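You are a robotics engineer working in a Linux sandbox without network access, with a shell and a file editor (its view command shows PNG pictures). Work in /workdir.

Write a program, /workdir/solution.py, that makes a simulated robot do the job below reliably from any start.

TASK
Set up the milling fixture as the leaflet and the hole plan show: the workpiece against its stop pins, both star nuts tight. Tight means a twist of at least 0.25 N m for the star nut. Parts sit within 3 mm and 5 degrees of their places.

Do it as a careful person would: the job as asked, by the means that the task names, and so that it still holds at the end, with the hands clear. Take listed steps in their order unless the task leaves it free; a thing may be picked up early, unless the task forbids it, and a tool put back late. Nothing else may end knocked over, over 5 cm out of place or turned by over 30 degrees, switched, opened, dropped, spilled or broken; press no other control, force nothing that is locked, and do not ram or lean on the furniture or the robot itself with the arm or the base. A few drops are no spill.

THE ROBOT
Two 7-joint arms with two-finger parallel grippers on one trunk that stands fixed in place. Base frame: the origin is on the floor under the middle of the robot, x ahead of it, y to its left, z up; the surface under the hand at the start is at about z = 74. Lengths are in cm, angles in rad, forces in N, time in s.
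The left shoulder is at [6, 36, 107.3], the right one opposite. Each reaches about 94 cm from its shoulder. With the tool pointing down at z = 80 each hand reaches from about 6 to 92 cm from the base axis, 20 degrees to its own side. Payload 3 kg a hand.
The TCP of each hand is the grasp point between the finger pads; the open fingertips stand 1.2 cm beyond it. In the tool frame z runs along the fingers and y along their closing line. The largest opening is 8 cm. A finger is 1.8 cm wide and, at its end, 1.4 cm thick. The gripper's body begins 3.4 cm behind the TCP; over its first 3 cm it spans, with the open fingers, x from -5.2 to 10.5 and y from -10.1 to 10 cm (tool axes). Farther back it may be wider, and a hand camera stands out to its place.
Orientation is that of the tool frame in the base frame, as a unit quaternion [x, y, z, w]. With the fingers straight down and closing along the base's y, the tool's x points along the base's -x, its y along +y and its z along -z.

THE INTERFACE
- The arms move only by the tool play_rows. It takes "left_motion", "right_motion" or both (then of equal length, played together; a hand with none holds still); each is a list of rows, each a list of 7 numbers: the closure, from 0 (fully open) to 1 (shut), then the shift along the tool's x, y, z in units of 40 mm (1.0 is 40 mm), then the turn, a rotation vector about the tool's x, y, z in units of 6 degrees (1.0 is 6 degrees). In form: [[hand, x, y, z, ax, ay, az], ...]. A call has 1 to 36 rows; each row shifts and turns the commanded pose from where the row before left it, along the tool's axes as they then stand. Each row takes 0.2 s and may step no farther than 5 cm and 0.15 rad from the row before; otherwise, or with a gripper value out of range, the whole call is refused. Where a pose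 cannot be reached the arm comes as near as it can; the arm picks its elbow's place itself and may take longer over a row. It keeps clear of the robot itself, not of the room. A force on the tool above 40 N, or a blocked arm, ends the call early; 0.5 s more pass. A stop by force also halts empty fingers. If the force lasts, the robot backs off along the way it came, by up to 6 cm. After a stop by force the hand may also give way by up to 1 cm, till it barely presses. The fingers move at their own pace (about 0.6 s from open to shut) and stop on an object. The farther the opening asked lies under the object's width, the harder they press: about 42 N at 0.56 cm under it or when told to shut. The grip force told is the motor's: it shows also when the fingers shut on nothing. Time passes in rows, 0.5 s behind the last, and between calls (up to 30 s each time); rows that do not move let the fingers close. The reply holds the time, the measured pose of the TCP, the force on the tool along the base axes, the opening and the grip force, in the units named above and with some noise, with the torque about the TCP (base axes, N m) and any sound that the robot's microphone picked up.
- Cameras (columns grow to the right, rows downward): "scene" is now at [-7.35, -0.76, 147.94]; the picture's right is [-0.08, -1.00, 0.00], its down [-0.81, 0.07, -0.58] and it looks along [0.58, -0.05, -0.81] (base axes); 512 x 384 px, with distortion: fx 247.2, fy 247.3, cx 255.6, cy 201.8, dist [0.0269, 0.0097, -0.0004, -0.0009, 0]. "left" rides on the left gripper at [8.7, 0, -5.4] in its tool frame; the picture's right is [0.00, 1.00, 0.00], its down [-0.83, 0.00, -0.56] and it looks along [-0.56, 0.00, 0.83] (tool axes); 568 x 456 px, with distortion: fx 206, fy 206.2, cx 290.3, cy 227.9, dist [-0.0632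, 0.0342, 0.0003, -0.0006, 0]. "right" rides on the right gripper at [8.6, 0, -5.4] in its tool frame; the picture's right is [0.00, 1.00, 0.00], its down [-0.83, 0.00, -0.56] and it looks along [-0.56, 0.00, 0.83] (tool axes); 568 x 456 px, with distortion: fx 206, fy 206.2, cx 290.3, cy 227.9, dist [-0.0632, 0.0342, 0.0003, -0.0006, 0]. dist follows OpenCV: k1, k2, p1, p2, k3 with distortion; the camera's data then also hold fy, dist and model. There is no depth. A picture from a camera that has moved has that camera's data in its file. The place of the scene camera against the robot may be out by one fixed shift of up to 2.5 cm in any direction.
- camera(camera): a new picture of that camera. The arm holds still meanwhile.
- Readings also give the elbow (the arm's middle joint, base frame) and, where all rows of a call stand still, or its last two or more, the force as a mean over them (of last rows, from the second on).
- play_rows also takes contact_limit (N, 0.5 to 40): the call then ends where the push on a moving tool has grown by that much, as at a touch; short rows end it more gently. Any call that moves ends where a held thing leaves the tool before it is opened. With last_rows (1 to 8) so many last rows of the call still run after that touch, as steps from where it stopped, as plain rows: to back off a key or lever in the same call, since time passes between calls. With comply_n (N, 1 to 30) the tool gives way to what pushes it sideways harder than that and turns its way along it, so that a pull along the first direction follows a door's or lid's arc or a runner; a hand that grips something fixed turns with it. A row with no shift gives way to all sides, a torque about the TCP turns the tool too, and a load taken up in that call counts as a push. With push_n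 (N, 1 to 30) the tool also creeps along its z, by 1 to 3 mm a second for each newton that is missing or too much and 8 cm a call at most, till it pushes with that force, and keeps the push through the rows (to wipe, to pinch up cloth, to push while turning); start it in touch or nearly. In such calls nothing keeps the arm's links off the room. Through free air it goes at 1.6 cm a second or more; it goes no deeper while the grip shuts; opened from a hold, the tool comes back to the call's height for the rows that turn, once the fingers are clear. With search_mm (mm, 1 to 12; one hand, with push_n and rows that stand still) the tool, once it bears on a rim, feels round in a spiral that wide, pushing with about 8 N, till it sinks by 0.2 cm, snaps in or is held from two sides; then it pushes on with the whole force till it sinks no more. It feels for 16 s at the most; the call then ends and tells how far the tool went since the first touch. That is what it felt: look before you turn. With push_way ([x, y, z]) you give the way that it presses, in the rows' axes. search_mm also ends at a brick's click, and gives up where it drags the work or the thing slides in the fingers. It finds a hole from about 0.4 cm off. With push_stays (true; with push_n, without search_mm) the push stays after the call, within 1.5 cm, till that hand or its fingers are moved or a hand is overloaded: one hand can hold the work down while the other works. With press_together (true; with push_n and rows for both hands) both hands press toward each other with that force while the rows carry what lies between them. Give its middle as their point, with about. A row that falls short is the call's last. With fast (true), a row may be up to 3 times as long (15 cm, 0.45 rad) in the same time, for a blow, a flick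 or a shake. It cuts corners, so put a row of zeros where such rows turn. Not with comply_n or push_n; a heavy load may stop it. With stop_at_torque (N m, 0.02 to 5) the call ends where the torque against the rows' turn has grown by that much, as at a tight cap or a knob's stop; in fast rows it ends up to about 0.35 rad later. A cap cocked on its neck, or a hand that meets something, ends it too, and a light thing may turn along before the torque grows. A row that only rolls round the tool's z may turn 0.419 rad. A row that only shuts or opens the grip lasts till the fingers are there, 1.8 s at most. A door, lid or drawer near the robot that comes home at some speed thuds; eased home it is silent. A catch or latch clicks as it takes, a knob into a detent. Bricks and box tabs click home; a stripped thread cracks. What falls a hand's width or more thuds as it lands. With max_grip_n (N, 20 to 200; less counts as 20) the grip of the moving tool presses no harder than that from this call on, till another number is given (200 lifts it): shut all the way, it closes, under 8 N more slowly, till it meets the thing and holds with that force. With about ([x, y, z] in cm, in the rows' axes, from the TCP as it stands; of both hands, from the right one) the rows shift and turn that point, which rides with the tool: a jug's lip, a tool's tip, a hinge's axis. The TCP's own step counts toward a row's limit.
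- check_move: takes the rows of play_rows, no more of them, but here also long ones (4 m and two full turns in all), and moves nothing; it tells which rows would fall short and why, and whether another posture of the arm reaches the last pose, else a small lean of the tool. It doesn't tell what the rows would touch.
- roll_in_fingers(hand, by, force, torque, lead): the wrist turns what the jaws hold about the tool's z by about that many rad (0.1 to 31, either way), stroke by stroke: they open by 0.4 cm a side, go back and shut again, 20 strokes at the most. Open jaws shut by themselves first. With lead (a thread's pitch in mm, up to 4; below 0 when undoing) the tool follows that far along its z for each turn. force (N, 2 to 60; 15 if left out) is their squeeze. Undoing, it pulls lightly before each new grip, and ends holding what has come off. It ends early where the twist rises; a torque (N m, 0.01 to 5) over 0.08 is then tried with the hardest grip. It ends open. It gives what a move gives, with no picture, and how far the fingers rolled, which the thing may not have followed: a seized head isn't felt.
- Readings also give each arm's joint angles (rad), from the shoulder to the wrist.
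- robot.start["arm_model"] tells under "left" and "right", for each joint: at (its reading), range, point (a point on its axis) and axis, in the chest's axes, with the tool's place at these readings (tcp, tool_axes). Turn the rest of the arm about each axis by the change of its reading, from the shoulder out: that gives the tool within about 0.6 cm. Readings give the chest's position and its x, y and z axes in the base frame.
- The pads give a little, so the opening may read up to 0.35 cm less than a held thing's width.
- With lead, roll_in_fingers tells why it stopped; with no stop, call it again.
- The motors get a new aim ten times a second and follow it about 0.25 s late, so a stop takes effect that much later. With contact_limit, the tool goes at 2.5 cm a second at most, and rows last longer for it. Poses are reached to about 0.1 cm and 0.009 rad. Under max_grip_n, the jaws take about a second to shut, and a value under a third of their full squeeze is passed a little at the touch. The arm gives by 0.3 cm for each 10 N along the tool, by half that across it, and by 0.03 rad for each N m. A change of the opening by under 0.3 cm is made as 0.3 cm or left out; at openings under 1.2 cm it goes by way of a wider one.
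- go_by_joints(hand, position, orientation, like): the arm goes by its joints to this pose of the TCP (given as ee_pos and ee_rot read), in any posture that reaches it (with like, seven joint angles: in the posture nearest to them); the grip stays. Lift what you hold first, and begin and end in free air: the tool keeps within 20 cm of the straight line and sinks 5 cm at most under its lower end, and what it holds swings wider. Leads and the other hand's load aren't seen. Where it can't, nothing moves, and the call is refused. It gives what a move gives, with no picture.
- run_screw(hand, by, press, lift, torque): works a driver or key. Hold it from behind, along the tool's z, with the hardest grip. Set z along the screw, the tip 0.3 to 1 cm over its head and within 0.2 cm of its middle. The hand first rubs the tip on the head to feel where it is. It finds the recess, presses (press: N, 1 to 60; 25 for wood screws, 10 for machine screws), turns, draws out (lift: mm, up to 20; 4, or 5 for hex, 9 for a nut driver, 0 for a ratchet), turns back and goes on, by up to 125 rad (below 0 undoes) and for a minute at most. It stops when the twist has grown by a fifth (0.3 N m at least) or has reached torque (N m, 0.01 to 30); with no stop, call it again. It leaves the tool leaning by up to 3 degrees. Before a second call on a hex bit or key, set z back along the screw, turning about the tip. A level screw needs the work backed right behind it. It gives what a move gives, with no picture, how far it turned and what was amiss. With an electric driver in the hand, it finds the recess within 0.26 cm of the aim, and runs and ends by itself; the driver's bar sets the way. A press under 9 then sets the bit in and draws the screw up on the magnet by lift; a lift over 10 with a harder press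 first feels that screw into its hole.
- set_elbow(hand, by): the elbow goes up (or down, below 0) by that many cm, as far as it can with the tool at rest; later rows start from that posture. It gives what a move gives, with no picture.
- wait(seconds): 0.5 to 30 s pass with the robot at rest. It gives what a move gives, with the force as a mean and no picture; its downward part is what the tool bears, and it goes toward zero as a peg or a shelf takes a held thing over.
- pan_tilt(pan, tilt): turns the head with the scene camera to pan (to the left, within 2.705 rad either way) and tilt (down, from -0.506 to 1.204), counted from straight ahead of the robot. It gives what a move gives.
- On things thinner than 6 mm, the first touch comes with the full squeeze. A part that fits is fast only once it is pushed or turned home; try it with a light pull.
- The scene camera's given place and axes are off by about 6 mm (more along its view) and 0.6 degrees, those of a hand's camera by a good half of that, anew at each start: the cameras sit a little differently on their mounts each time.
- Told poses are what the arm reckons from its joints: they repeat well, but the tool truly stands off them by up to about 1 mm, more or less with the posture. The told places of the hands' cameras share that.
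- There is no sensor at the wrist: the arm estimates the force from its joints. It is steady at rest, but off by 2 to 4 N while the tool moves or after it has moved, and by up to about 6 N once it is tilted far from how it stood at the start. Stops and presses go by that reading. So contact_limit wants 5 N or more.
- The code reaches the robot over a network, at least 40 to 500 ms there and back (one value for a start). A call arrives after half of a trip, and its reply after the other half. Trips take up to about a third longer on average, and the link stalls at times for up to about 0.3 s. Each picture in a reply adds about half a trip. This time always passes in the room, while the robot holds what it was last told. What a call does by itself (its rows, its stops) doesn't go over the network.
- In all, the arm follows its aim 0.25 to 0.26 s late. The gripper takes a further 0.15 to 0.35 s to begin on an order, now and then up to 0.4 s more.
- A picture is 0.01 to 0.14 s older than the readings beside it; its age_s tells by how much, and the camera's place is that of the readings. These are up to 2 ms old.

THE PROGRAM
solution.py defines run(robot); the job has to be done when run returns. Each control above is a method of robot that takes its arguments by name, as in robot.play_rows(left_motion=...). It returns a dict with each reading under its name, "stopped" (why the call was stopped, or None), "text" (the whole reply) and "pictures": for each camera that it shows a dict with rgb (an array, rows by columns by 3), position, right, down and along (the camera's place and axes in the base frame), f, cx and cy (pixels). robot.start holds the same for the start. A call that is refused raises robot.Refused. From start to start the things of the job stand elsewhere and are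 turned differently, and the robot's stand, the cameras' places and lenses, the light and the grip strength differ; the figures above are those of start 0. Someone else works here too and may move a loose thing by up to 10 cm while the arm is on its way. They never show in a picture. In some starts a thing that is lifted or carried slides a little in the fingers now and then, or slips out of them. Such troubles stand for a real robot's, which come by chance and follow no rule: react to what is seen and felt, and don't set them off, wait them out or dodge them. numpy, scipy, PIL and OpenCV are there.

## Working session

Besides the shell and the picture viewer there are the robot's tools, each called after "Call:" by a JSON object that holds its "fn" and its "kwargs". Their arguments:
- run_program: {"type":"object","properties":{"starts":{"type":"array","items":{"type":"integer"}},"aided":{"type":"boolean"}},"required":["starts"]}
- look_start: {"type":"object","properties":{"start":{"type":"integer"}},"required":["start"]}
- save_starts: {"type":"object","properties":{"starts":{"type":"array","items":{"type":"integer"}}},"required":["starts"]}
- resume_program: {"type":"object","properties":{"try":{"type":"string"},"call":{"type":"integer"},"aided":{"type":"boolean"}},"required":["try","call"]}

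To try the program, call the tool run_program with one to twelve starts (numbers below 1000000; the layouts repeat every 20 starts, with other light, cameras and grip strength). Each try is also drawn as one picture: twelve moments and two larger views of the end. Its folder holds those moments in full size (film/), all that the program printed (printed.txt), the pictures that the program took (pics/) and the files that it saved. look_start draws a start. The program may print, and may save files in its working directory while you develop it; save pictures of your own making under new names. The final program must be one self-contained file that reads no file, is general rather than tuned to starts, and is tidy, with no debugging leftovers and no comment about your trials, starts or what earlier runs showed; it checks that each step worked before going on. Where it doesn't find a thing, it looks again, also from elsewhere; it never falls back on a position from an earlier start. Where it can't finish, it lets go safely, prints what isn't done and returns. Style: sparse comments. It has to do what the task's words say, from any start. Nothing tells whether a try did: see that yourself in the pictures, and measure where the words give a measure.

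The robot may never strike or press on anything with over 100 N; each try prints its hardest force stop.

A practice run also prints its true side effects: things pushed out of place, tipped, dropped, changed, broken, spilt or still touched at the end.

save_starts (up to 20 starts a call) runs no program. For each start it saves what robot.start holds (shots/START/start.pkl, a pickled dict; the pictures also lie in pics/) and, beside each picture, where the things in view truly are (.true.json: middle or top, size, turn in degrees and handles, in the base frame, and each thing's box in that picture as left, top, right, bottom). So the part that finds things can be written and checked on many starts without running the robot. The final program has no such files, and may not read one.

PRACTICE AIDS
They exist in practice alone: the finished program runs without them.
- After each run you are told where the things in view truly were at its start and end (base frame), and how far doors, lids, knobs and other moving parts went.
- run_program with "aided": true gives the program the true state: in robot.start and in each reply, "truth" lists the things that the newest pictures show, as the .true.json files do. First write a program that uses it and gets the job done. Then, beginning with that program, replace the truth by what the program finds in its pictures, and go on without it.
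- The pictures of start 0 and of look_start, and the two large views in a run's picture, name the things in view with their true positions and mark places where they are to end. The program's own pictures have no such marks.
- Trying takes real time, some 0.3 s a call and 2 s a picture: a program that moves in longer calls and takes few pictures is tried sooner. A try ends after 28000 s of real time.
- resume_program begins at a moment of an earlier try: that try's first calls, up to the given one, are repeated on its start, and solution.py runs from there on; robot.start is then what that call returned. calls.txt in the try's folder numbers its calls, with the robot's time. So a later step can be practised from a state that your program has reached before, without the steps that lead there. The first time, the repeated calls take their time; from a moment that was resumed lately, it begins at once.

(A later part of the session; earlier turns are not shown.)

View /workdir/v/a.png

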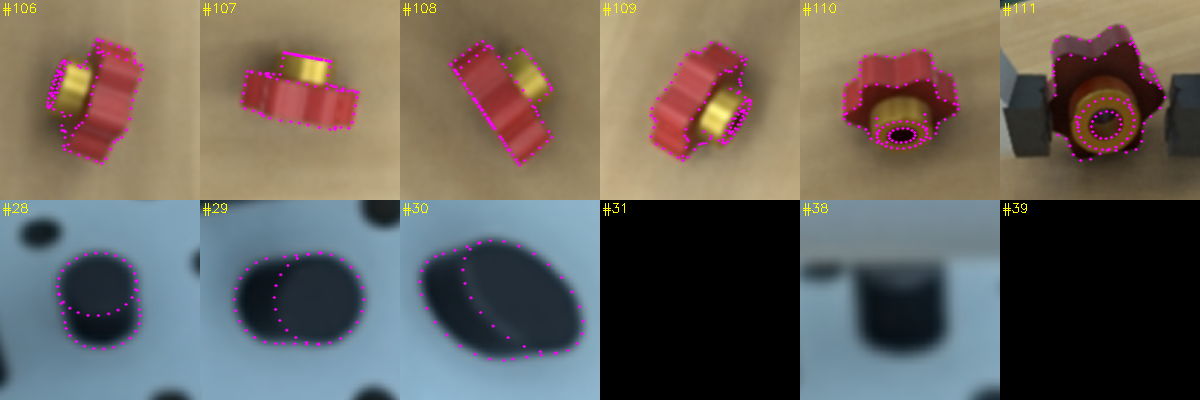

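```bash
cd /workdir && ls && wc -l src/*.py && cat build.sh && cat src/a_geom.py src/b_view.py
```

```text
__pycache__
build.sh
dev
lg
pics
runs
shots
solution.py
src
start0
v
why
   92 src/a_geom.py
  163 src/b_view.py
  230 src/c_parts.py
   74 src/c_search.py
  164 src/d_bench.py
  235 src/e_arm.py
  121 src/f_plan.py
  452 src/g_job.py
 1531 total
#!/bin/sh
# usage: build.sh [extra dev files]
cd /workdir; cat src/*.py "$@" > solution.py; python3 -m py_compile solution.py && wc -l solution.py
import contextlib
import itertools
import math

import cv2
import numpy as np
from scipy import ndimage
from scipy.optimize import least_squares
from scipy.sparse import csgraph
from scipy.spatial import cKDTree
from scipy.spatial.transform import Rotation

DOWN = np.diag([-1.0, 1.0, -1.0])
SIDE, UP = np.eye(3)[1:]
TIP = 1.2

TABLE = 74.0
PITCH = 3.0
HOLE_R = 0.52
PLATE_HALF = np.array([15.0, 9.0])
PLATE_THICK = 2.2
STAND_THICK = 2.0
SHANK = 1.5
STUDS = ("C2", "C8")
STUD_TOP = 6.0
GRID = np.array([[(c - 4) * PITCH, (r - 2) * PITCH, 0.0] for r in range(5) for c in range(9)])


def rot(v):
    return cv2.Rodrigues(np.array(v, float))[0]


def rotvec(R):
    return Rotation.from_matrix(R).as_rotvec()


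def rz(a):
    return rot([0, 0, a])


def ry(a):
    return rot([0, a, 0])


def norm(v):
    return np.linalg.norm(v, axis=-1)


def unit(v):
    return v / np.maximum(norm(v), 1e-9)[..., None]


def wrap(a, period=2 * math.pi):
    return (a + period / 2) % period - period / 2


def swing(a, b):
    """Rotation vector of the shortest turn from direction a to direction b."""
    axis = np.cross(a, b)
    return unit(axis) * math.atan2(norm(axis), a @ b)


def heading(R):
    return math.atan2(R[1, 0], R[0, 0])


def tool_frame(yaw, lean=0.0):
    """Fingers down; a positive lean lifts the camera's side."""
    return rz(yaw) @ ry(lean) @ DOWN


def sample(img, uv):
    """Bilinear samples of a picture at points of any shape."""
    flat = np.asarray(uv, np.float32).reshape(-1, 2)
    grid = np.vstack([flat, np.zeros((256 - len(flat) % 256, 2), np.float32)]).reshape(-1, 256, 2)
    out = cv2.remap(img, grid, None, cv2.INTER_LINEAR, borderMode=cv2.BORDER_REPLICATE)
    return out.reshape(-1, *img.shape[2:])[:len(flat)].reshape(uv.shape[:-1] + img.shape[2:])


def lattice(low, high, step, z=0.0):
    x, y = np.meshgrid(np.arange(low[0], high[0], step), np.arange(low[1], high[1], step), indexing="ij")
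    return np.stack([x, y, np.full_like(x, z)], -1)


def patches(mask):
    """The few largest connected patches of a mask, the largest first."""
    labels = ndimage.label(ndimage.binary_opening(np.pad(mask, 2, "edge"), iterations=2)[2:-2, 2:-2])[0]
    return [labels == k + 1 for k in np.argsort(-np.bincount(labels.ravel())[1:])[:4]]


def corners(low, high):
    return np.array([[x, y, z] for x in (low[0], high[0]) for y in (low[1], high[1]) for z in (low[2], high[2])])


# Brightness, red against green and blue against green, as logarithms relative to the table's wood: (low, high).
COLOURS = {
    "wood": ((-0.9, 0.5), (-0.14, 0.14), (-0.18, 0.12)),
    "black": ((-4.0, -0.55), (-0.45, 0.0), (0.05, 0.65)),
    "silver": ((-0.35, 2.0), (-0.42, -0.06), (0.18, 0.55)),
    "gold": ((-0.9, 0.5), (-0.15, 0.2), (-1.2, -0.26)),
    "red": ((-1.5, 0.3), (0.5, 1.6), (0.08, 0.6)),
    "orange": ((-1.3, 0.3), (0.26, 1.1), (-1.0, -0.02)),
    "green": ((-1.5, 0.3), (-1.8, -0.36), (-0.6, 0.12)),
    "blue": ((-1.5, 0.3), (-1.2, -0.45), (0.62, 1.6)),
}
GLARE = 252.0
TONES = np.array([[1 / 3, 1, 0], [1 / 3, -1, -1], [1 / 3, 0, 1]], np.float32)


class View:
    """One picture with its camera; mount is the correction of the told camera pose."""

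    def __init__(self, pic, mount=np.zeros(6)):
        self.rgb = cv2.GaussianBlur(np.asarray(pic["rgb"], np.float32) + 8, (0, 0), 0.6)
        self.told_p = np.array(pic["position"], float)
        self.told_R = Rotation.from_matrix(np.array([pic["right"], pic["down"], pic["along"]], float).T).as_matrix()
        self.focal = np.array([pic["f"], pic.get("fy", pic["f"])])
        self.centre = np.array([pic["cx"], pic["cy"]])
        self.dist = np.array(pic.get("dist", np.zeros(5)), float)
        self.clear = np.zeros(self.rgb.shape[:2], np.uint8)
        self.clear[4:-4, 4:-4] = 255
        self.wood = np.zeros(3)
        self.set_mount(mount)

    def set_mount(self, mount):
        self.p = self.told_p + self.told_R @ mount[:3]
        self.R = self.told_R @ rot(mount[3:6])

    def project(self, P):
        q = (P - self.p) @ self.R
        z = np.maximum(q[..., 2], 0.3)
        x, y = q[..., 0] / z, q[..., 1] / z
        r = np.minimum(x * x + y * y, 9.0)
        k1, k2, p1, p2, k3 = self.dist
        g = 1 + r * (k1 + r * (k2 + r * k3))
        u = x * g + 2 * p1 * x * y + p2 * (r + 2 * x * x)
        v = y * g + 2 * p2 * x * y + p1 * (r + 2 * y * y)
        return np.stack([u, v], -1) * self.focal + self.centre

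    def sees(self, uv):
        return sample(self.clear, uv) == 255

    def scale(self, P):
        """Pixels for each cm at a point."""
        return self.focal[0] / max((P - self.p) @ self.R[:, 2], 3.0)

    def mask_hand(self, p, R, width):
        """Blanks out the camera's own gripper."""
        w = width / 2
        pad = corners((-0.9, w + 0.1, -0.5), (0.9, w + 1.5, TIP - 0.15))
        finger = np.vstack([corners((-0.9, w + 0.1, -0.5), (0.9, w + 1.6, -0.5)), corners((-1.1, w + 0.3, -3.4), (1.1, w + 2.7, -2.3))])
        for block in (pad, pad * [1, -1, 1], finger, finger * [1, -1, 1]):
            cv2.fillConvexPoly(self.clear, cv2.convexHull(self.project(p + block @ R.T).round().astype(np.int32)), 0)
        self.clear[int(self.project(p + R @ [2.1, 0, -3.2])[1]):] = 0

    def tone(self, uv):
        return np.log(sample(self.rgb, uv)) @ TONES

    def match(self, uv, colour):
        """How well these pixels match a colour, from 0 to 1."""
        rgb, (low, high) = sample(self.rgb, uv), np.transpose(COLOURS[colour])
        tone, glare = np.log(rgb) @ TONES - self.wood, (rgb[..., 2] > GLARE) & (rgb[..., 0] > 0.6 * GLARE)
        return np.where(glare, colour == "silver", np.clip((np.minimum(tone - low, high - tone) * [4, 10, 10]).min(-1) + 0.7, 0, 1))


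def wood_tone(views, middle, yaw):
    """The median tone of the table round the plate."""
    spots = lattice(-PLATE_HALF - 9, PLATE_HALF + 9, 1.0, -PLATE_THICK)
    spots = middle + spots[(np.abs(spots[..., :2]) > PLATE_HALF + 3).any(-1)] @ rz(yaw).T
    return np.median(np.vstack([v.tone(uv)[v.sees(uv)] for v in views for uv in [v.project(spots)]]), axis=0)


def find_grid(view, z):
    """Rough middle and turn of the hole grid."""
    spots = lattice((20, -45), (95, 45), 1 / 6, z)
    uv = view.project(spots)
    grey = sample(np.log(view.rgb).mean(-1), uv)
    dark = cv2.morphologyEx(grey, cv2.MORPH_CLOSE, cv2.getStructuringElement(cv2.MORPH_ELLIPSE, (11, 11))) - grey
    dark = cv2.GaussianBlur(dark, (0, 0), 1.5) * view.sees(uv)
    pts = spots[(dark == ndimage.maximum_filter(dark, 9)) & (dark > 0.2)][:, :2]
    if len(pts) < 20:
        return None
    best = (29, None, None)
    for i, j in cKDTree(pts).query_pairs(1.1 * PITCH):
        d = pts[j] - pts[i]
        q = (pts - pts[i]) @ rz(wrap(math.atan2(d[1], d[0]), math.pi / 2))[:2, :2] / PITCH
        k = np.round(q)
        A = np.c_[k, np.ones(len(k))]
        on = (np.abs(q - k).max(1) < 0.2) & (np.abs(k).max(1) <= 2)
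        if norm(d) < 0.9 * PITCH or on.sum() < 12:
            continue
        for _ in range(3):
            M = np.linalg.lstsq(A[on], pts[on], rcond=None)[0]
            on = (norm(A @ M - pts) < 0.45) & (np.abs(k).max(1) <= 8)
        votes = np.zeros((17, 17))
        votes[k[on, 0].astype(int) + 8, k[on, 1].astype(int) + 8] = 1
        for shape, along in (((5, 9), 1), ((9, 5), 0)):
            total = ndimage.uniform_filter(votes, shape, mode="constant") * len(GRID)
            a, b = np.unravel_index(total.argmax(), total.shape)
            if total[a, b] > best[0] + 0.5:
                best = (total[a, b], np.array([a - 8, b - 8, 1]) @ M, math.atan2(M[along, 1], M[along, 0]))
    if best[1] is None:
        return None
    middle, yaw = np.append(best[1], z), best[2]
    stripe = np.array([[u, -8.35, 0] for u in range(-12, 13, 2)])
    blue = [np.median(view.tone(view.project(middle + stripe @ rz(a).T))[:, 2]) for a in (yaw, yaw + math.pi)]
    return middle, wrap(yaw + math.pi * (blue[1] < blue[0]))


def hole_centres(view, middle, R, reach):
    """Indices and pixels of the holes whose rims are clean circles."""
    a = np.linspace(0, 2 * math.pi, 32, endpoint=False)
    spokes = np.stack([np.cos(a), np.sin(a), 0 * a], -1)
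    A = np.c_[spokes[:, :2], np.ones(len(a))]
    grey, centre = view.rgb.mean(-1), GRID.copy()
    for span in (reach, 0.25, 0.2):
        r = np.linspace(max(HOLE_R - span, 0.05), HOLE_R + span, 31)
        uv = view.project(middle + (centre[:, None, None] + spokes[None, :, None] * r[:, None]) @ R.T)
        profile = sample(grey, uv)
        rise = np.maximum(np.diff(profile, axis=-1), 0) ** 2 + 1e-6
        edge = (rise * (r[1:] + r[:-1]) / 2).sum(-1) / rise.sum(-1)
        fit = edge @ np.linalg.pinv(A).T
        centre[:, :2] += fit[:, :2]
    step = np.log(profile[..., -3:].mean(-1) / profile[..., :3].mean(-1))
    good = ((edge - fit @ A.T).std(1) < 0.035) & (step.min(1) > 0.15) & (np.abs(fit[:, 2] - HOLE_R) < 0.1) & view.sees(uv).all((1, 2))
    return np.flatnonzero(good), view.project(middle + centre[good] @ R.T)


def calibrate(views, z):
    """Bundle adjustment on the holes: the camera's mount, and the plate's middle and turn."""
    def misfit(x):
        for view in views:
            view.set_mount(x[:6])
        errors = [(v.project(x[6:9] + GRID[k] @ rz(x[9]).T) - uv).ravel() for v, (k, uv) in zip(views, holes)]
        return np.concatenate(errors + [x[:6] / [2, 2, 2, 0.03, 0.03, 0.03]])

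    for view in views:
        view.set_mount(np.zeros(6))
    grids = [find_grid(view, z) for view in views]
    found = [grid for grid in grids if grid]
    if len(found) < 3:
        return None
    middle, yaw = min(found, key=lambda a: sum(norm(a[0] - b[0]) + 5 * abs(wrap(a[1] - b[1])) for b in found))
    holes = []
    for view, grid in zip(views, grids):
        own, turn = grid or (middle, yaw)
        holes.append(hole_centres(view, middle + wrap(own - middle, PITCH), rz(yaw + wrap(turn - yaw, math.pi / 2)), 0.4))
    x = np.r_[np.zeros(6), middle, yaw]
    for _ in range(3):
        x = least_squares(misfit, x, loss="soft_l1", f_scale=0.5).x
        errors = misfit(x)
        holes = [hole_centres(view, x[6:9], rz(x[9]), 0.3) for view in views]
    if sum(len(k) > 12 for k, _ in holes) < 3 or np.median(np.abs(errors)) > 0.5 or norm(x[:3]) > 2.0:
        return None
    return x[:6], x[6:9], x[9]
```

```bash
cd /workdir && cat src/c_parts.py src/c_search.py
```

```text
FAINT = 0.4  # weight of edges on bare steel, which mirrors its surroundings

# Spread allowed in a fit, along and about three axes.
FREE = (0.5, 0.5, 0.3, 0.15, 0.15, 0.2)
FLAT = (0.5, 0.5, 0.03, 0.002, 0.002, 0.2)
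NEARLY = (0.15, 0.15, 0.15, 0.05, 0.05, 0.05)
GRIPPED = (0.3, 0.05, 0.1, 0.01, 0.04, 0.01)


def ring(r, lobes=0.0):
    a = np.linspace(0, 2 * math.pi, 36 if lobes else 12 + 4 * round(3 * r), endpoint=False)
    return (r + lobes * np.cos(6 * a))[:, None] * np.c_[np.cos(a), np.sin(a)]


def mirrored(half, step):
    """Evenly spaced points round a polygon, given its corners on one side of the x axis."""
    points = np.array(half + [(x, -y) for x, y in half[::-1]] + half[:1], float)
    run = np.r_[0, np.cumsum(norm(np.diff(points, axis=0)))]
    s = np.linspace(0, run[-1], round(run[-1] / step), endpoint=False)
    return np.c_[np.interp(s, run, points[:, 0]), np.interp(s, run, points[:, 1])]


def lifted(xy, z):
    return np.c_[xy, np.full(len(xy), z)]


def outward(outline):
    along = unit(np.roll(outline, -1, 0) - np.roll(outline, 1, 0))
    return lifted(along[:, ::-1] * [1, -1], 0.0)


class Shape:
    """A stack of prisms (outline, bottom, top, colour) about z, with bores (radius, x, height, facing) and a ball.

    It looks the same after a turn by period (0 for round shapes); flat is the bearing of the side that it can lie on.
    """

    def __init__(self, name, prisms, bores=(), ball=None, bevel=0.0, period=0.0, flat=0.0):
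        self.name, self.prisms, self.ball, self.period, self.flat = name, prisms, ball, period, flat
        self.height = sum(ball) if ball else prisms[-1][2]
        outline, self.grip_low, self.grip_high, self.colour = max(prisms, key=lambda q: norm(q[0]).max())
        self.radius, self.width = norm(outline).max(), np.ptp(outline[:, 1])
        self.centre = UP * (self.grip_low + self.grip_high) / 2
        rims, skin = [], []
        for outline, z0, z1, colour in prisms:
            side = outward(outline)
            inner = np.vstack([outline[::2] - 0.22 * side[::2, :2], 0.6 * outline[1::3]])
            inner = [p for p in inner if all(norm(p - [x, 0]) > r + 0.15 for r, x, _, _ in bores)]
            for z, way in ((z0, -1), (z1, 1)):
                rims.append(np.c_[lifted(outline, z), side, lifted(0 * outline, way), side, np.full(len(side), 1.0 if colour else FAINT)])
                skin += [(*p, z, 0, 0, way, colour) for p in inner]
            skin += [(*p, z0 + (z1 - z0) * s, *n, colour) for s in (0.25, 0.75) for p, n in zip(outline[::2], side[::2])]
        for r, x, z, way in bores:
            face = lifted(0 * ring(r), way)
            rims.append(np.c_[lifted(ring(r) + [x, 0], z), face, face, outward(ring(r)), np.full(len(face), 0.7)])
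        rims = np.vstack(rims)
        rims = rims[~self.contains(rims[:, :3] + 0.05 * rims[:, 6:9], -0.05)]
        self.rim, self.rim_side, self.rim_face, across = np.hsplit(rims[:, :-1], 4)
        self.rim_weight = rims[:, -1]
        self.rim_along = np.cross(UP, across)
        self.rim_bevel = bevel * (self.rim_face[:, 2:] > self.rim_side[:, 2:])
        self.skin, self.skin_out = np.hsplit(np.array([q[:6] for q in skin]), 2)
        self.skin_colour = np.array([q[6] for q in skin])
        self.cloud = np.vstack([self.rim, self.skin, UP * self.height])

    def contains(self, P, margin=0.04):
        a, r, z = np.arctan2(P[..., 1], P[..., 0]), np.hypot(P[..., 0], P[..., 1]), P[..., 2]
        inside = norm(P - UP * self.ball[0]) < self.ball[1] - margin if self.ball else np.zeros(r.shape, bool)
        for outline, z0, z1, _ in self.prisms:
            reach = np.interp(a, np.arctan2(outline[:, 1], outline[:, 0]), norm(outline), period=2 * math.pi)
            inside |= (z > z0 + 0.01) & (z < z1 - 0.01) & (r < reach - margin)
        return inside

    def shows(self, P, eye):
        steps = np.array([0.2, 0.5, 0.9, 1.4, 2.0, 2.8, 4.0])[:, None, None]
        return ~self.contains(P + steps * unit(eye - P)).any(0)

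    def edges(self, eye):
        """Points, directions and weights of the edges seen from eye."""
        side, face = (((eye - self.rim) * n).sum(1) for n in (self.rim_side, self.rim_face))
        rim = self.rim - self.rim_bevel * np.where((side + face > 0)[:, None], self.rim_face, self.rim_side)
        rows = [np.c_[rim, self.rim_along, self.rim_weight * np.where(side * face < 0, 1.0, 0.6)][(side > 0) | (face > 0)]]
        for outline, z0, z1, colour in self.prisms:
            facing = ((eye[:2] - outline) * outward(outline)[:, :2]).sum(1)
            for i in np.flatnonzero(facing * np.roll(facing, 1) < 0):
                xy = outline[i if abs(facing[i]) < abs(facing[i - 1]) else i - 1]
                rows += [[*xy, z, *UP, 1.0 if colour else FAINT] for z in np.arange(z0 + 0.2, z1 - 0.1, 0.3)]
        if self.ball:
            toward = unit(eye - UP * self.ball[0])
            spokes = lifted(ring(1.0), 0.0) @ rot(swing(UP, toward)).T
            rows.append(np.c_[UP * self.ball[0] + self.ball[1] * spokes, np.cross(toward, spokes), np.full(len(spokes), FAINT)])
        rows = np.vstack(rows)
        rows = rows[self.shows(rows[:, :3], eye)]
        return rows[:, :3], rows[:, 3:6], rows[:, 6]


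def pin(name, r, top, colour, *more, **options):
    return Shape(name, [(ring(0.46), 0.0, SHANK, ""), (ring(r), SHANK, top, colour), *more], bevel=0.12, **options)


PAD = pin("rest pad", 0.88, 2.7, "black")
STOP = pin("stop pin", 1.04, 3.9, "silver")
HEEL = pin("heel post", 1.08, 4.5, "gold")
SETTER = pin("tool setter", 1.35, 4.8, "orange", (ring(0.9), 4.8, 5.4, "silver"))
BALL = pin("datum ball", 1.0, 2.7, "green", (ring(0.35), 2.7, 3.5, ""), ball=(4.2, 0.75))
WASHER = Shape("washer", [(ring(1.28), 0.0, 0.8, "silver")], [(0.53, 0, 0.8, 1), (0.53, 0, 0.0, -1)], bevel=0.07)
NUT = Shape("star nut", [(ring(0.85), 0.0, 0.9, ""), (ring(1.78, 0.24), 0.9, 2.2, "red")], [(0.53, 0, 2.2, 1), (0.45, 0, 0.0, -1)],
            period=math.pi / 3, flat=math.pi / 6)
CLAMP = Shape("strap clamp", [(mirrored([(4.2, 1.4), (-2.1, 1.4), (-3.6, 0.65)], 0.45), 0.0, 1.2, "black")],
              [(0.53, 0, 1.2, 1), (0.53, 0, 0.0, -1)], period=2 * math.pi, flat=math.pi / 2)
WORK = Shape("workpiece", [(mirrored([(7.9, 2.8), (-7.9, 2.8)], 0.7), 0.0, 1.8, "silver"),
                           (mirrored([(4.7, 2.4), (4.3, 2.8), (-4.3, 2.8), (-4.7, 2.4)], 0.7), 1.8, 3.4, "silver")],
             [(1.6, 0, 3.4, 1), (0.45, 3.4, 3.4, 1), (0.45, -3.4, 3.4, 1)], period=math.pi)
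PINS = (PAD, STOP, HEEL, SETTER, BALL)


class Part:
    """A shape at a pose; what lies under floor is hidden."""

    def __init__(self, shape, p, R, floor=0.0):
        self.shape, self.p, self.R, self.floor = shape, np.array(p, float), R, floor
        self.sharp, self.score, self.resting, self.views = 0.0, 0.0, False, []

    def moved(self, by=0.0, turn=np.eye(3)):
        """A copy, shifted and turned about its centre."""
        return Part(self.shape, self.centre + by - turn @ self.R @ self.shape.centre, turn @ self.R, self.floor)

    def out_of(self, p, R):
        """The part in the room, if its pose is given in this frame."""
        return Part(self.shape, p + R @ self.p, R @ self.R)

    def within(self, p, R):
        return Part(self.shape, (self.p - p) @ R, R.T @ self.R)

    @property
    def centre(self):
        return self.p + self.R @ self.shape.centre

    @property
    def cloud(self):
        return self.p + self.shape.cloud @ self.R.T

    @property
    def core(self):
        return self.centre + 0.7 * (self.cloud - self.centre)

    @property
    def tilt(self):
        return math.acos(np.clip(self.R[2, 2], -1, 1))

    def edges(self, view):
        """Edge points in the room, their pixels, their normals in the picture and their weights."""
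        points, along, weight = self.shape.edges((view.p - self.p) @ self.R)
        P = self.p + points @ self.R.T
        uv = view.project(P)
        run = view.project(P + 0.05 * along @ self.R.T) - uv
        keep = view.sees(uv) & (P[:, 2] > self.floor - 0.1)
        weight = weight * np.minimum(norm(run) * norm(P - view.p) / (0.05 * view.focal[0]), 1)
        return P[keep], uv[keep], unit(run[keep])[:, ::-1] * [1, -1], weight[keep]

    def face(self, eye):
        """Points of the skin whose colour can be told from eye, and their colours."""
        shape, eye = self.shape, (eye - self.p) @ self.R
        facing = (unit(eye - shape.skin) * shape.skin_out).sum(1) > 0.3
        mirror = (shape.skin_colour == "silver") & (shape.skin_out @ self.R[2] < 0.5)
        keep = facing & ~mirror & (shape.skin_colour != "") & shape.shows(shape.skin, eye)
        return self.p + shape.skin[keep] @ self.R.T, shape.skin_colour[keep]

    def measure(self, view, reach):
        """Offsets of the picture's edges from the part's, their strength, and their change with the pose."""
        P, uv, normal, weight = self.edges(view)
        scale = view.scale(self.centre)
        s = np.linspace(-1, 1, 21) * max(reach * scale, 1.5)
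        line = uv[:, None] + s[:, None] * normal[:, None]
        a, b = sample(view.rgb, line + 0.7 * normal[:, None]), sample(view.rgb, line - 0.7 * normal[:, None])
        slope = norm(a - b)
        crest = (slope[:, 1:-1] >= slope[:, :-2]) & (slope[:, 1:-1] >= slope[:, 2:])
        rows, k = np.arange(len(P)), 1 + (slope[:, 1:-1] * crest * np.exp(-(s[1:-1] / s[-1]) ** 2)).argmax(1)
        before, peak, after = slope[rows, k - 1], slope[rows, k], slope[rows, k + 1]
        offset = s[k] + (s[1] - s[0]) * np.clip((after - before) / np.maximum(4 * peak - 2 * before - 2 * after, 1e-3), -1, 1)
        strength = np.clip(norm(np.log(a[rows, k] / b[rows, k])) / 0.15 - 0.3, 0, 1) * crest.any(1)
        if reach <= 0.2:
            gap = (uv + offset[:, None] * normal)[:, None] - uv
            nearer = np.abs((gap * normal).sum(-1)) < np.abs(offset)[:, None] - 0.5
            strength[(nearer & (norm(gap) < 0.25 * scale) & (np.abs(normal @ normal.T) > 0.85)).any(1)] = 0
        J = np.stack([((view.project(P + 0.01 * e) - uv) * normal).sum(1) / 0.01 for e in np.eye(3)], 1)
        slack = 0.4 + 0.035 * scale
        return offset / slack, strength, weight, np.hstack([J, np.cross(P - self.centre, J)]) / slack

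    def fit(self, views, freedom, axes=np.eye(3), reach=0.35):
        """Draws the part onto its edges; freedom is the spread allowed along and about the axes."""
        basis = np.kron(np.eye(2), axes) * freedom
        moved = np.zeros(6)
        for span, soft in ((reach, 3.0), (0.7 * reach, 2.0), (0.2, 1.2), (0.15, 0.8), (0.15, 0.8)):
            offset, strength, weight, J = (np.concatenate(q) for q in zip(*(self.measure(view, span) for view in views)))
            J, step = J @ basis, np.zeros(6)
            for _ in range(3):
                w = 0.5 * strength * weight / (1 + ((offset - J @ step) / soft) ** 2)
                step = np.linalg.solve((J.T * w) @ J + np.eye(6), (J.T * w) @ offset - moved)
            moved += step
            shift, turn = np.split(basis @ step, 2)
            centre, self.R = self.centre + shift, rot(turn) @ self.R
            self.p = centre - self.R @ self.shape.centre
        (self.sharp, self.score), self.views = self.judge(views), views
        return self

    def judge(self, views):
        """How well the part matches the pictures where it is, from 0 to 1: by its edges, and by edges and colour."""
        edge = weights = match = count = 0.0
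        for view in views:
            offset, strength, weight, _ = self.measure(view, 0.15)
            edge, weights = edge + (strength * np.exp(-offset ** 2 / 2)) @ weight, weights + weight.sum()
            P, colours = self.face(view.p)
            uv = view.project(P)
            seen = view.sees(uv)
            match += sum(view.match(uv[seen & (colours == c)], c).sum() for c in set(colours))
            count += seen.sum()
        return edge / (weights + 3) * np.array([1, match / (count + 1)])

    def shown_in(self, views):
        """The nearest few views that have the part well in the picture."""
        good = [v for v in views if v.sees(v.project(self.centre)) and unit(self.centre - v.p) @ v.R[:, 2] > 0.55]
        return sorted(good, key=lambda v: norm(self.centre - v.p))[:5]

    def overlaps(self, other):
        if norm(self.centre - other.centre) > 12:
            return False
        return any(a.shape.contains((b.core - a.p) @ a.R).mean() > 0.15 for a, b in ((self, other), (other, self)))


CELL = 0.25
FAIR, SURE = 0.27, 0.42
SHARP = 0.33
STANDING, LYING, UPENDED = 0.0, math.pi / 2, math.pi


class Overhead:
    """The pictures laid onto level planes of a region: colour shares and edge directions."""

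    def __init__(self, views, low, high):
        self.views, self.low, self.high, self.layers = views, np.array(low, float), np.array(high, float), {}

    def layer(self, z, colour):
        key = round(z / 0.3), colour
        if key not in self.layers:
            spots = lattice(self.low, self.high, CELL, key[0] * 0.3)
            total, weights = np.zeros(spots.shape[:2] + (4,), np.float32), np.zeros(spots.shape[:2] + (1,), np.float32)
            for view in self.views:
                near = np.abs(spots[:, 0, 0] - view.p[0]) < 40, np.abs(spots[0, :, 1] - view.p[1]) < 40
                if min(n.sum() for n in near) < 3:
                    continue
                part = np.ix_(*near)
                uv = view.project(spots[part])
                weight = (view.sees(uv) * unit(view.p - spots[part])[..., 2] ** 4)[..., None]
                gx, gy = np.gradient(np.log(sample(view.rgb, uv)), axis=(0, 1))
                xx, yy, xy = (gx * gx).sum(-1), (gy * gy).sum(-1), (gx * gy).sum(-1)
                edges = np.stack([xx, yy, xy], -1) / (xx + yy + 0.01)[..., None]
                total[part] += weight * np.dstack([view.match(uv, colour), edges])
                weights[part] += weight
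            self.layers[key] = total / (weights + 0.02), weights[..., 0]
        return self.layers[key]

    def candidates(self, shape, tilt, floor, allowed, count):
        """The likeliest places of a shape that rests at this tilt on this level."""
        period = shape.period if tilt in (STANDING, UPENDED) else 2 * math.pi
        turns = np.linspace(0, period, max(1, round(period * max(shape.radius, 1.6) / 0.5)), endpoint=False)
        scores, parts = [], []
        for turn in turns:
            part = Part(shape, np.zeros(3), rz(turn) @ ry(tilt) @ rz(shape.flat))
            part.p = -part.centre * [1, 1, 0] + UP * (floor - part.cloud[:, 2].min())
            eye = part.centre + [0.01, 0.02, 300]
            face, colours = part.face(eye)
            face = face[colours == shape.colour]
            z = np.median(face[:, 2]) if tilt in (STANDING, UPENDED) else part.centre[2]
            points, along, _ = shape.edges((eye - part.p) @ part.R)
            points, along = part.p + points @ part.R.T, along @ part.R.T
            level = (np.abs(points[:, 2] - z) < 0.75) & (np.abs(along[:, 2]) < 0.7)
            nx, ny = unit(along[level, 1::-1] * [1, -1]).T
            layer = self.layer(z, shape.colour)[0]
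            edge = sum(correlate(layer[..., i + 1], points[level], w) for i, w in enumerate((nx * nx, ny * ny, 2 * nx * ny)))
            scores.append(edge * correlate(layer[..., 0], face, np.ones(len(face))))
            parts.append(part)
        best, turn = np.max(scores, 0), np.argmax(scores, 0)
        peaks = np.argwhere((best == ndimage.maximum_filter(best, 7)) & (best > 0.1))
        peaks = [k for k in sorted(peaks, key=lambda k: -best[tuple(k)]) if allowed(self.low + k * CELL)]
        return [Part(shape, parts[turn[i, j]].p + [*(self.low + [i * CELL, j * CELL]), 0], parts[turn[i, j]].R, floor) for i, j in peaks[:count]]


def correlate(layer, points, weights):
    """Mean of a layer over a weighted pattern of points, for each cell as the pattern's origin."""
    cells = np.round(points[:, :2] / CELL).astype(int)
    half = np.abs(cells).max()
    kernel = np.zeros((2 * half + 1, 2 * half + 1), np.float32)
    np.add.at(kernel, tuple((cells + half).T), weights / len(points))
    return cv2.filter2D(np.ascontiguousarray(layer), -1, kernel, borderType=cv2.BORDER_CONSTANT)


def tilts(shape):
    """The tilts at which a shape can rest."""
    if shape is WORK:
        return (STANDING,)
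    return (STANDING, LYING) + (UPENDED,) * (shape not in (BALL, CLAMP, WASHER)) + (LYING / 2,) * (shape is NUT)
```

```bash
cd /workdir && cat src/d_bench.py src/e_arm.py
```

```text
class Bench:
    """What is known of the table: the plate, the pin stand, the boards behind and the parts."""

    def __init__(self, middle, yaw):
        self.middle, self.R = middle, rz(yaw)
        self.table = middle[2] - PLATE_THICK
        self.low, self.high = np.array([middle[0] - 30, -80.0]), np.array([middle[0] + 32, 68.0])
        self.blocks = [(middle, self.R, PLATE_HALF)]
        self.top, self.walls = np.ones(lattice(self.low, self.high, CELL).shape[:2], bool), np.zeros((0, 3))
        self.loose, self.placed = [], []

    def hole(self, name, height=0.0):
        return self.middle + self.R @ GRID["ABCDE".index(name[0]) * 9 + int(name[1]) - 1] + UP * height

    def over(self, P, block, margin=0.0):
        top, R, half = block
        return (np.abs((P[..., :2] - top[:2]) @ R[:2, :2]) < half + margin).all(-1)

    def support(self, p):
        return max([self.table] + [block[0][2] for block in self.blocks if self.over(p, block, -0.2)])

    def cells(self, P):
        return tuple(np.clip((P[..., :2] - self.low) / CELL, 0, np.array(self.top.shape) - 1).astype(int).T)

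    def obstacles(self, but=None):
        """Points on everything that stands above the table."""
        clouds = [top + lattice(-half, half + 0.01, 0.5).reshape(-1, 3) @ R.T for top, R, half in self.blocks]
        clouds += [self.hole(name, z) + lifted(ring(0.4)[::2], 0.0) for name in STUDS for z in np.arange(0, STUD_TOP + 0.1, 1)]
        return np.vstack(clouds + [part.cloud for part in self.loose + self.placed if part is not but])

    def skyline(self):
        """A function that gives the height of what stands within 2 cm of each of some points."""
        points, heights = self.obstacles(), np.full(self.top.shape, self.table + 2.6, np.float32)
        np.maximum.at(heights, self.cells(points), points[:, 2])
        heights = cv2.dilate(heights, cv2.getStructuringElement(cv2.MORPH_ELLIPSE, (17, 17)))
        return lambda P: heights[self.cells(P)]

    def drift(self, view):
        """Where this picture shows the plate, against where it is taken to be."""
        k, uv = hole_centres(view, self.middle, self.R, 0.3)
        if len(k) < 4:
            return np.zeros(3)
        holes = self.middle + GRID[k] @ self.R.T
        return least_squares(lambda d: np.r_[(view.project(holes + d) - uv).ravel(), d * [2, 2, 6]], np.zeros(3), loss="cauchy", f_scale=0.7).x

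    def map_room(self, views):
        """Finds the table's free top, the pin stand and what stands behind."""
        overhead, spots = Overhead(views, self.low, self.high), lattice(self.low, self.high, CELL, self.table)
        (wood, weights), white = overhead.layer(self.table, "wood"), overhead.layer(self.table, "silver")[0][..., 0]
        blue = overhead.layer(self.table + STAND_THICK, "blue")[0][..., 0] > 0.5
        self.blocks = self.blocks[:1]
        for patch in patches(blue & (spots[..., 0] < self.middle[0] + 12)):
            middle, size, angle = cv2.minAreaRect(spots[patch][:, :2].astype(np.float32))
            if 4 < min(size) < 14 and 10 < max(size) < 30:
                self.blocks.append((np.array([*middle, self.table + STAND_THICK]), rz(math.radians(angle)), np.array(size) / 2))
                break
        other = ~patches((wood[..., 0] > 0.35) | np.any([self.over(spots, block, 1.5) for block in self.blocks], 0))[0]
        outside = ndimage.maximum_filter(ndimage.minimum_filter(other, 33), 33)
        self.top = ~ndimage.binary_dilation(outside, iterations=8, mask=other)
        back, walls = spots[:, 0, 0] > self.middle[0] + 5, [np.zeros((0, 3))]
        for j in range(0, spots.shape[1], 3):
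            behind = np.flatnonzero(back & ~self.top[:, j] & (weights[:, j] > 0))
            if len(behind) and self.top[behind[0] - 1, j]:
                leaning = white[behind[0]:behind[0] + 12, j].mean() > 0.4
                walls.append(spots[behind[0], j] + np.outer(np.arange(27 if leaning else 33), [0.55 * leaning, 0, 1]))
        self.walls = np.vstack(walls)

    def settle(self, part, views):
        """Fits a part freely, then as resting on its support if the pictures agree."""
        views = part.shown_in(views)
        if not views:
            return part.moved()
        free = part.moved().fit(views, FREE)
        axis, square = free.R[:, 2], round(free.tilt / LYING) * LYING
        level = swing(axis, UP * math.cos(square) + unit(axis * [1, 1, 0]) * math.sin(square))
        rest = free.moved(turn=rot(level * (norm(level) < 0.2)))
        base = self.support(rest.centre)
        drops = np.array([base, base - SHANK] if base > self.table and part.shape in PINS else [base]) - rest.cloud[:, 2].min()
        drop = drops[np.abs(drops).argmin()]
        if -0.5 < drop < 1.0:
            rest = rest.moved(UP * drop)
            rest.floor, rest.resting = base, True
            if rest.fit(views, FLAT, reach=0.25).score > 0.87 * free.score:
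                return rest
        return free

    def track(self, part, views):
        """The part as these fresh views show it, or None if it is no longer there."""
        again = part.moved().fit(views, FLAT) if part.resting else part.moved().fit(part.views[:3] + views, FREE)
        again.resting = part.resting
        if again.judge(views[-1:])[0] > SHARP and norm(again.centre - part.centre) < 0.6:
            return again

    def search(self, views, wanted, low, high, levels):
        """Parts of the wanted shapes in a region, at rest in any way on these levels."""
        overhead, found = Overhead(views, np.maximum(low, self.low), np.minimum(high, self.high)), []
        for shape, count in wanted.items():
            for level, tilt in levels(shape):
                def allowed(xy):
                    taken = any(norm(xy - part.centre[:2]) < 0.7 for part in self.placed if part.shape is shape)
                    return self.top[self.cells(xy)] and not taken and level > self.support(xy) - SHANK - 0.3

                for guess in overhead.candidates(shape, tilt, level, allowed, count + 2):
                    part = self.settle(guess, views)
                    if part.score > FAIR and norm(part.centre - guess.centre) < 1.2:
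                        found.append(part)
        return found

    def update(self, views, wanted, low, high):
        """Renews the loose parts in a region; True if none is missing then."""
        def usual(shape):
            return [(self.table, tilt) for tilt in tilts(shape)] + [(self.table + 0.6, STANDING)] * (shape in PINS)

        def raised(shape):
            return [(self.middle[2] + z, tilt) for z in (-1.0, -0.1, 1.2, 3.0, 4.4) for tilt in tilts(shape)]

        def missing():
            return {s: n for s, n in wanted.items() if sum(part.shape is s and part.score > SURE for part in self.loose) < n}

        def merge():
            self.loose = []
            for part in sorted(found, key=lambda q: -q.score * q.shape.radius ** 0.2):
                if sum(q.shape is part.shape for q in self.loose) < wanted.get(part.shape, 0) and not any(map(part.overlaps, self.loose + self.placed)):
                    self.loose.append(part)

        found = [part for part in self.loose if len(part.shown_in(views)) < 2 or (part.p[:2] < low + 2).any() or (part.p[:2] > high - 2).any()]
        found += self.search(views, wanted, low, high, usual)
        merge()
        for top, _, half in self.blocks:
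            near = np.maximum(low, top[:2] - norm(half)), np.minimum(high, top[:2] + norm(half))
            if missing() and (near[1] - near[0] > 4).all():
                found += self.search(views, missing(), *near, raised)
                merge()
        return not missing()

    def free_spots(self, count):
        """Open places on the table, best those between the arms."""
        inland = ndimage.distance_transform_edt(self.top)[::8, ::8] * CELL
        spots = lattice(self.low, self.high, CELL, self.table)[::8, ::8][inland > 4]
        room = cKDTree(np.vstack([self.obstacles(), self.walls])[:, :2]).query(spots[:, :2])[0]
        merit = np.minimum(room, 6.5) - 0.06 * norm(spots[:, :2] - [42, 0])
        chosen = []
        for spot in spots[np.argsort(-merit)]:
            if len(chosen) < count and all(norm(spot - other) > 5 for other in chosen):
                chosen.append(spot)
        return chosen

    def way_out(self, part, passable):
        """Shifts that lead a part along its support into the open; passable tells where the hand can follow."""
        shifts = np.array(sorted(lattice((-21, -21), (22, 22), 1.5).reshape(-1, 3), key=norm))
        points, places = self.obstacles(part), part.centre + shifts
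        points = points[points[:, 2] > part.cloud[:, 2].min() + 0.3]
        gaps = cKDTree(points[:, :2]).query((part.cloud + shifts[:, None])[..., :2])[0].min(1)
        inland = ndimage.distance_transform_edt(self.top)[self.cells(places)] * CELL
        keep = [k for k in np.flatnonzero((gaps >= min(gaps[0], 0.4)) & (inland >= min(inland[0], 3))) if k == 0 or passable(shifts[k])]
        tree = cKDTree(shifts[keep])
        far, before = csgraph.dijkstra(tree.sparse_distance_matrix(tree, 2.2), indices=0, return_predecessors=True)
        worth = np.minimum(gaps[keep], 3.0) + 0.4 * np.minimum(inland[keep], 12.0) - 0.08 * far - 5 * (far < 2.5)
        k, way = worth.argmax(), []
        while k > 0:
            k, way = before[k], [shifts[keep[k]]] + way
        return way


FOLDED = 22.0  # least distance from shoulder to wrist at which the elbow stays up
SIGHT = ry(-0.98)  # tool axes, turned so that z runs from the camera to the fingers


class Trouble(Exception):
    """A step went wrong and has to be taken up again."""


class Link:
    """The robot with its latest readings."""

    def __init__(self, robot):
        self.robot, self.last = robot, robot.start

    def call(self, name, **arguments):
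        try:
            self.last = getattr(self.robot, name)(**arguments)
        except self.robot.Refused as refusal:
            raise Trouble(f"{name} was refused: {refusal}") from None
        return self.last


class Arm:
    """One arm: its readings, its commanded pose, its moves and what it holds."""

    def __init__(self, link, side):
        self.link, self.side = link, side
        self.sign = 1 if side == "left" else -1
        model = link.robot.start["arm_model"][side]
        self.shoulder = np.array(link.last["chest position"]) + model["point"][0]
        self.roll_range = model["range"][6]
        self.mount, self.bias, self.wood = np.zeros(6), np.zeros(3), np.zeros(3)
        self.closure, self.parked = 0.0, False
        self.held = self.held_width = self.held_look = None
        self.resync()

    def read(self, name):
        return self.link.last[f"{self.side}_{name}"]

    @property
    def p(self):
        return self.read("ee_pos") + self.bias

    @property
    def R(self):
        return Rotation.from_quat(self.read("ee_rot")).as_matrix()

    def resync(self):
        self.aim_p, self.aim_R = self.p, self.R

    def posture(self, p, R):
        """Shoulder to wrist distance, wrist bend and wrist roll of the elbow-up posture."""
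        z = R[:, 2]
        out = p - 20.7 * z - self.shoulder
        n = ahead = unit(np.cross(np.cross(z, out * [1, 1, 0]), z))
        for _ in range(4):
            wrist = out - 8.8 * n
            d = norm(wrist)
            e = wrist / d
            drop = math.acos(np.clip((d * d + 39.28 ** 2 - 32.66 ** 2) / (2 * d * 39.28), -1, 1)) + 0.21
            fore = e * math.cos(drop) - unit(UP - e * e[2]) * math.sin(drop)
            n = unit(fore - z * (fore @ z) + ahead * max(0.3 - fore @ ahead, 0))
        roll = self.sign * math.atan2(-n @ R[:, 1], -n @ R[:, 0])
        middle = sum(self.roll_range) / 2
        return d, math.atan2(fore @ n, fore @ z), middle + wrap(roll - middle)

    def slack(self, p, R):
        """How comfortably a pose is reached; below zero it is not."""
        d, bend, roll = self.posture(p, R)
        across = (self.sign * p[1] + 34) / 10
        return min((70.3 - d) / 10, (d - FOLDED) / 4, across, bend + 0.35, roll - self.roll_range[0] - 0.2, self.roll_range[1] - roll - 0.2)

    def nearest(self, p, R):
        """The place, drawn towards the shoulder until it is in easy reach."""
        p = np.array(p, float)
        for _ in range(40):
            if self.posture(p, R)[0] > 67:
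                p += unit((self.shoulder - p) * [1, 1, 0])
        return p

    def eased(self, p, R):
        """The orientation, leaned as far as it takes to keep the wrist off the shoulder."""
        axis = unit(np.cross(UP, p - self.shoulder))
        for _ in range(6):
            lack = FOLDED - 0.1 - self.posture(p, R)[0]
            if lack < 0.02:
                break
            R = rot(axis * lack / 20) @ R
        return R

    def path(self, stops, step=4.0, start=None):
        """Poses on the straight ways through these stops, turning the way round that the wrist allows."""
        poses, p0, R0, roll = [], self.aim_p if start is None else start, self.aim_R, self.read("joint angles")[6]
        for p1, R1 in stops:
            tip = swing(R0[:, 2], R1[:, 2])
            twist = heading(R0.T @ rot(tip).T @ R1)

            def leg(turn, n):
                return [(p0 + (p1 - p0) * s, rot(tip * s) @ R0 @ rz(turn * s)) for s in np.arange(1, n + 1) / n]

            rolls = np.unwrap([self.posture(*pose)[2] for pose in [(p0, R0)] + leg(twist, 5)])
            roll += rolls[-1] - rolls[0]
            laps = round((sum(self.roll_range) / 2 - roll) / (2 * math.pi)) if abs(twist) > 0.25 else 0
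            twist, roll = twist - self.sign * laps * 2 * math.pi, roll + laps * 2 * math.pi
            if norm(p1 - p0) > 0.005 or math.hypot(twist, norm(tip)) > 0.0005:
                poses += leg(twist, math.ceil(max(norm(p1 - p0) / step, math.hypot(twist, norm(tip)) / 0.135)))
                p0, R0 = poses[-1]
        return [(p, self.eased(p, R)) for p, R in poses]

    def in_rows(self, poses):
        """These poses with more put between them wherever a row would be too long."""
        steps, p0, R0 = [], self.aim_p, self.aim_R
        for p1, R1 in poses:
            turn = rotvec(R0.T @ R1)
            n = max(math.ceil(max(norm(p1 - p0) / 4.5, norm(turn) / 0.14)), 1)
            steps += [(p0 + (p1 - p0) * s, R0 @ rot(turn * s)) for s in np.arange(1, n + 1) / n]
            p0, R0 = p1, R1
        return steps

    def play(self, poses, **options):
        """Runs the commanded pose through these poses; False if the move was stopped or fell short."""
        self.parked, poses = False, self.in_rows(poses)
        for i in range(0, len(poses), 36):
            rows, start = [], self.aim_p
            for p, R in poses[i:i + 36]:
                shift, turn = (p - self.aim_p) @ self.aim_R / 4, rotvec(self.aim_R.T @ R) / math.radians(6)
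                rows.append([float(v) for v in (self.closure, *shift, *turn)])
                self.aim_p, self.aim_R = p, R
            reply = self.link.call("play_rows", **{self.side + "_motion": rows}, **options)
            short = any("out of reach" in key for key in reply)
            if short or set(options) - {"contact_limit"}:
                self.resync()
            elif reply["stopped"]:
                way = unit(self.aim_p - start)
                self.aim_p = self.aim_p + way * ((self.p - self.aim_p) @ way)
                if norm(self.aim_p - self.p) > 0.25 or norm(rotvec(self.aim_R.T @ self.R)) > 0.02:
                    self.resync()
            elif not options:
                self.aim_p = self.aim_p + 0.3 * (self.p - self.aim_p)
                self.aim_R = self.aim_R @ rot(0.3 * rotvec(self.aim_R.T @ self.R))
            self.check_hold()
            if short or reply["stopped"]:
                return False
        return True

    def check_hold(self):
        if self.held and self.read("width") < 0.5 * self.held_width:
            name, self.held = self.held.shape.name, None
            raise Trouble(f"the {name} slipped out")

    def follow(self, poses):
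        if not self.play(poses) and norm(self.p - poses[-1][0]) > 1.0:
            raise Trouble(f"the {self.side} arm did not get through")

    def move(self, *stops):
        self.follow(self.path(stops))

    @property
    def twisted(self):
        return abs(self.read("joint angles")[2]) > 1.2

    def untwist(self):
        p, R = self.p, self.R
        like = [-self.sign * math.atan2(*(p - self.shoulder)[1::-1]), 0.1, 0.0, 2.4, 0.0, 0.6, self.posture(p, R)[2]]
        self.link.call("go_by_joints", hand=self.side, position=self.read("ee_pos"), orientation=self.read("ee_rot"), like=like)
        self.resync()

    def shift(self, by):
        self.move((self.aim_p + by, self.aim_R))

    def feel(self, p, R=None, limit=7.0, step=0.4):
        """A slow move that ends at a touch; True if it touched."""
        return not self.play(self.path([(p, self.aim_R if R is None else R)], step), contact_limit=limit)

    def approach(self, p, R, spare=0.1):
        """A slow move through air that should be free but for its last bit; one touch may be a false alarm."""
        for _ in range(2):
            if not self.feel(p, R) or norm(self.p - p) < spare:
                return
        raise Trouble("the hand met something on its way")

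    def trim(self, p, tolerance=0.05):
        """Works off the joints' friction error in free air."""
        for _ in range(3):
            error = p - self.p
            if not tolerance < norm(error * [1, 1, 0.5]) < 0.6 or self.feel(self.aim_p + 0.7 * error):
                return

    def stay(self, rows=1, **options):
        return self.play([(self.aim_p, self.aim_R)] * rows, **options)

    def set_gap(self, width):
        self.closure = float(np.clip(1 - width / 8, 0, 1))

    def open_to(self, width):
        self.held = None
        self.set_gap(width)
        self.stay()

    def look(self):
        picture = self.link.robot.camera(camera=self.side)["pictures"][self.side]
        view = View({**picture, "position": picture["position"] + self.bias}, self.mount)
        view.wood = self.wood
        view.mask_hand(self.p, self.R, self.read("width"))
        return view

    def shut_on(self, part, width):
        """Grips a part and notes how it sits and looks in the fingers."""
        self.open_to(0.0)
        if abs(self.read("width") - width) > 0.45:
            raise Trouble(f"the fingers missed the {part.shape.name}")
        held = part.within(self.p, self.R)
        across = held.R[:, 1] * np.sign(held.R[1, 1]) if part.shape in (CLAMP, WORK) else unit(SIDE - held.R[:, 2] * held.R[1, 2])
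        square = rot(swing(across, SIDE)) if across[1] > 0.95 else np.eye(3)
        self.held, self.held_width = held.moved(-held.centre * [0, 1, 0], square), self.read("width")
        self.held_look = self.seen_held(self.look(), self.held)

    def seen_held(self, view, guess):
        seen = guess.out_of(self.p, self.R).fit([view], GRIPPED, self.R @ SIGHT)
        result = seen.within(self.p, self.R)
        result.sharp = seen.sharp
        return result

    def follow_slide(self, view):
        """Corrects the held part's place if it has slid in the fingers; True if it has."""
        before = self.held_look
        still = before.out_of(self.p, self.R).judge([view])[0]
        now = max((self.seen_held(view, before.moved(SIGHT[:, 0] * s)) for s in (0.0, -0.3, 0.3, -0.6, 0.6, 0.9)), key=lambda q: q.sharp)
        slide, turn = (now.centre - before.centre) * [1, 0, 1], rotvec(now.R @ before.R.T)[1]
        if now.sharp < max(0.7 * before.sharp, 1.3 * still) or abs(slide @ SIGHT[:, 0]) < 0.1:
            return False
        self.held, self.held_look = self.held.moved(slide, ry(turn)), now
        return True
```

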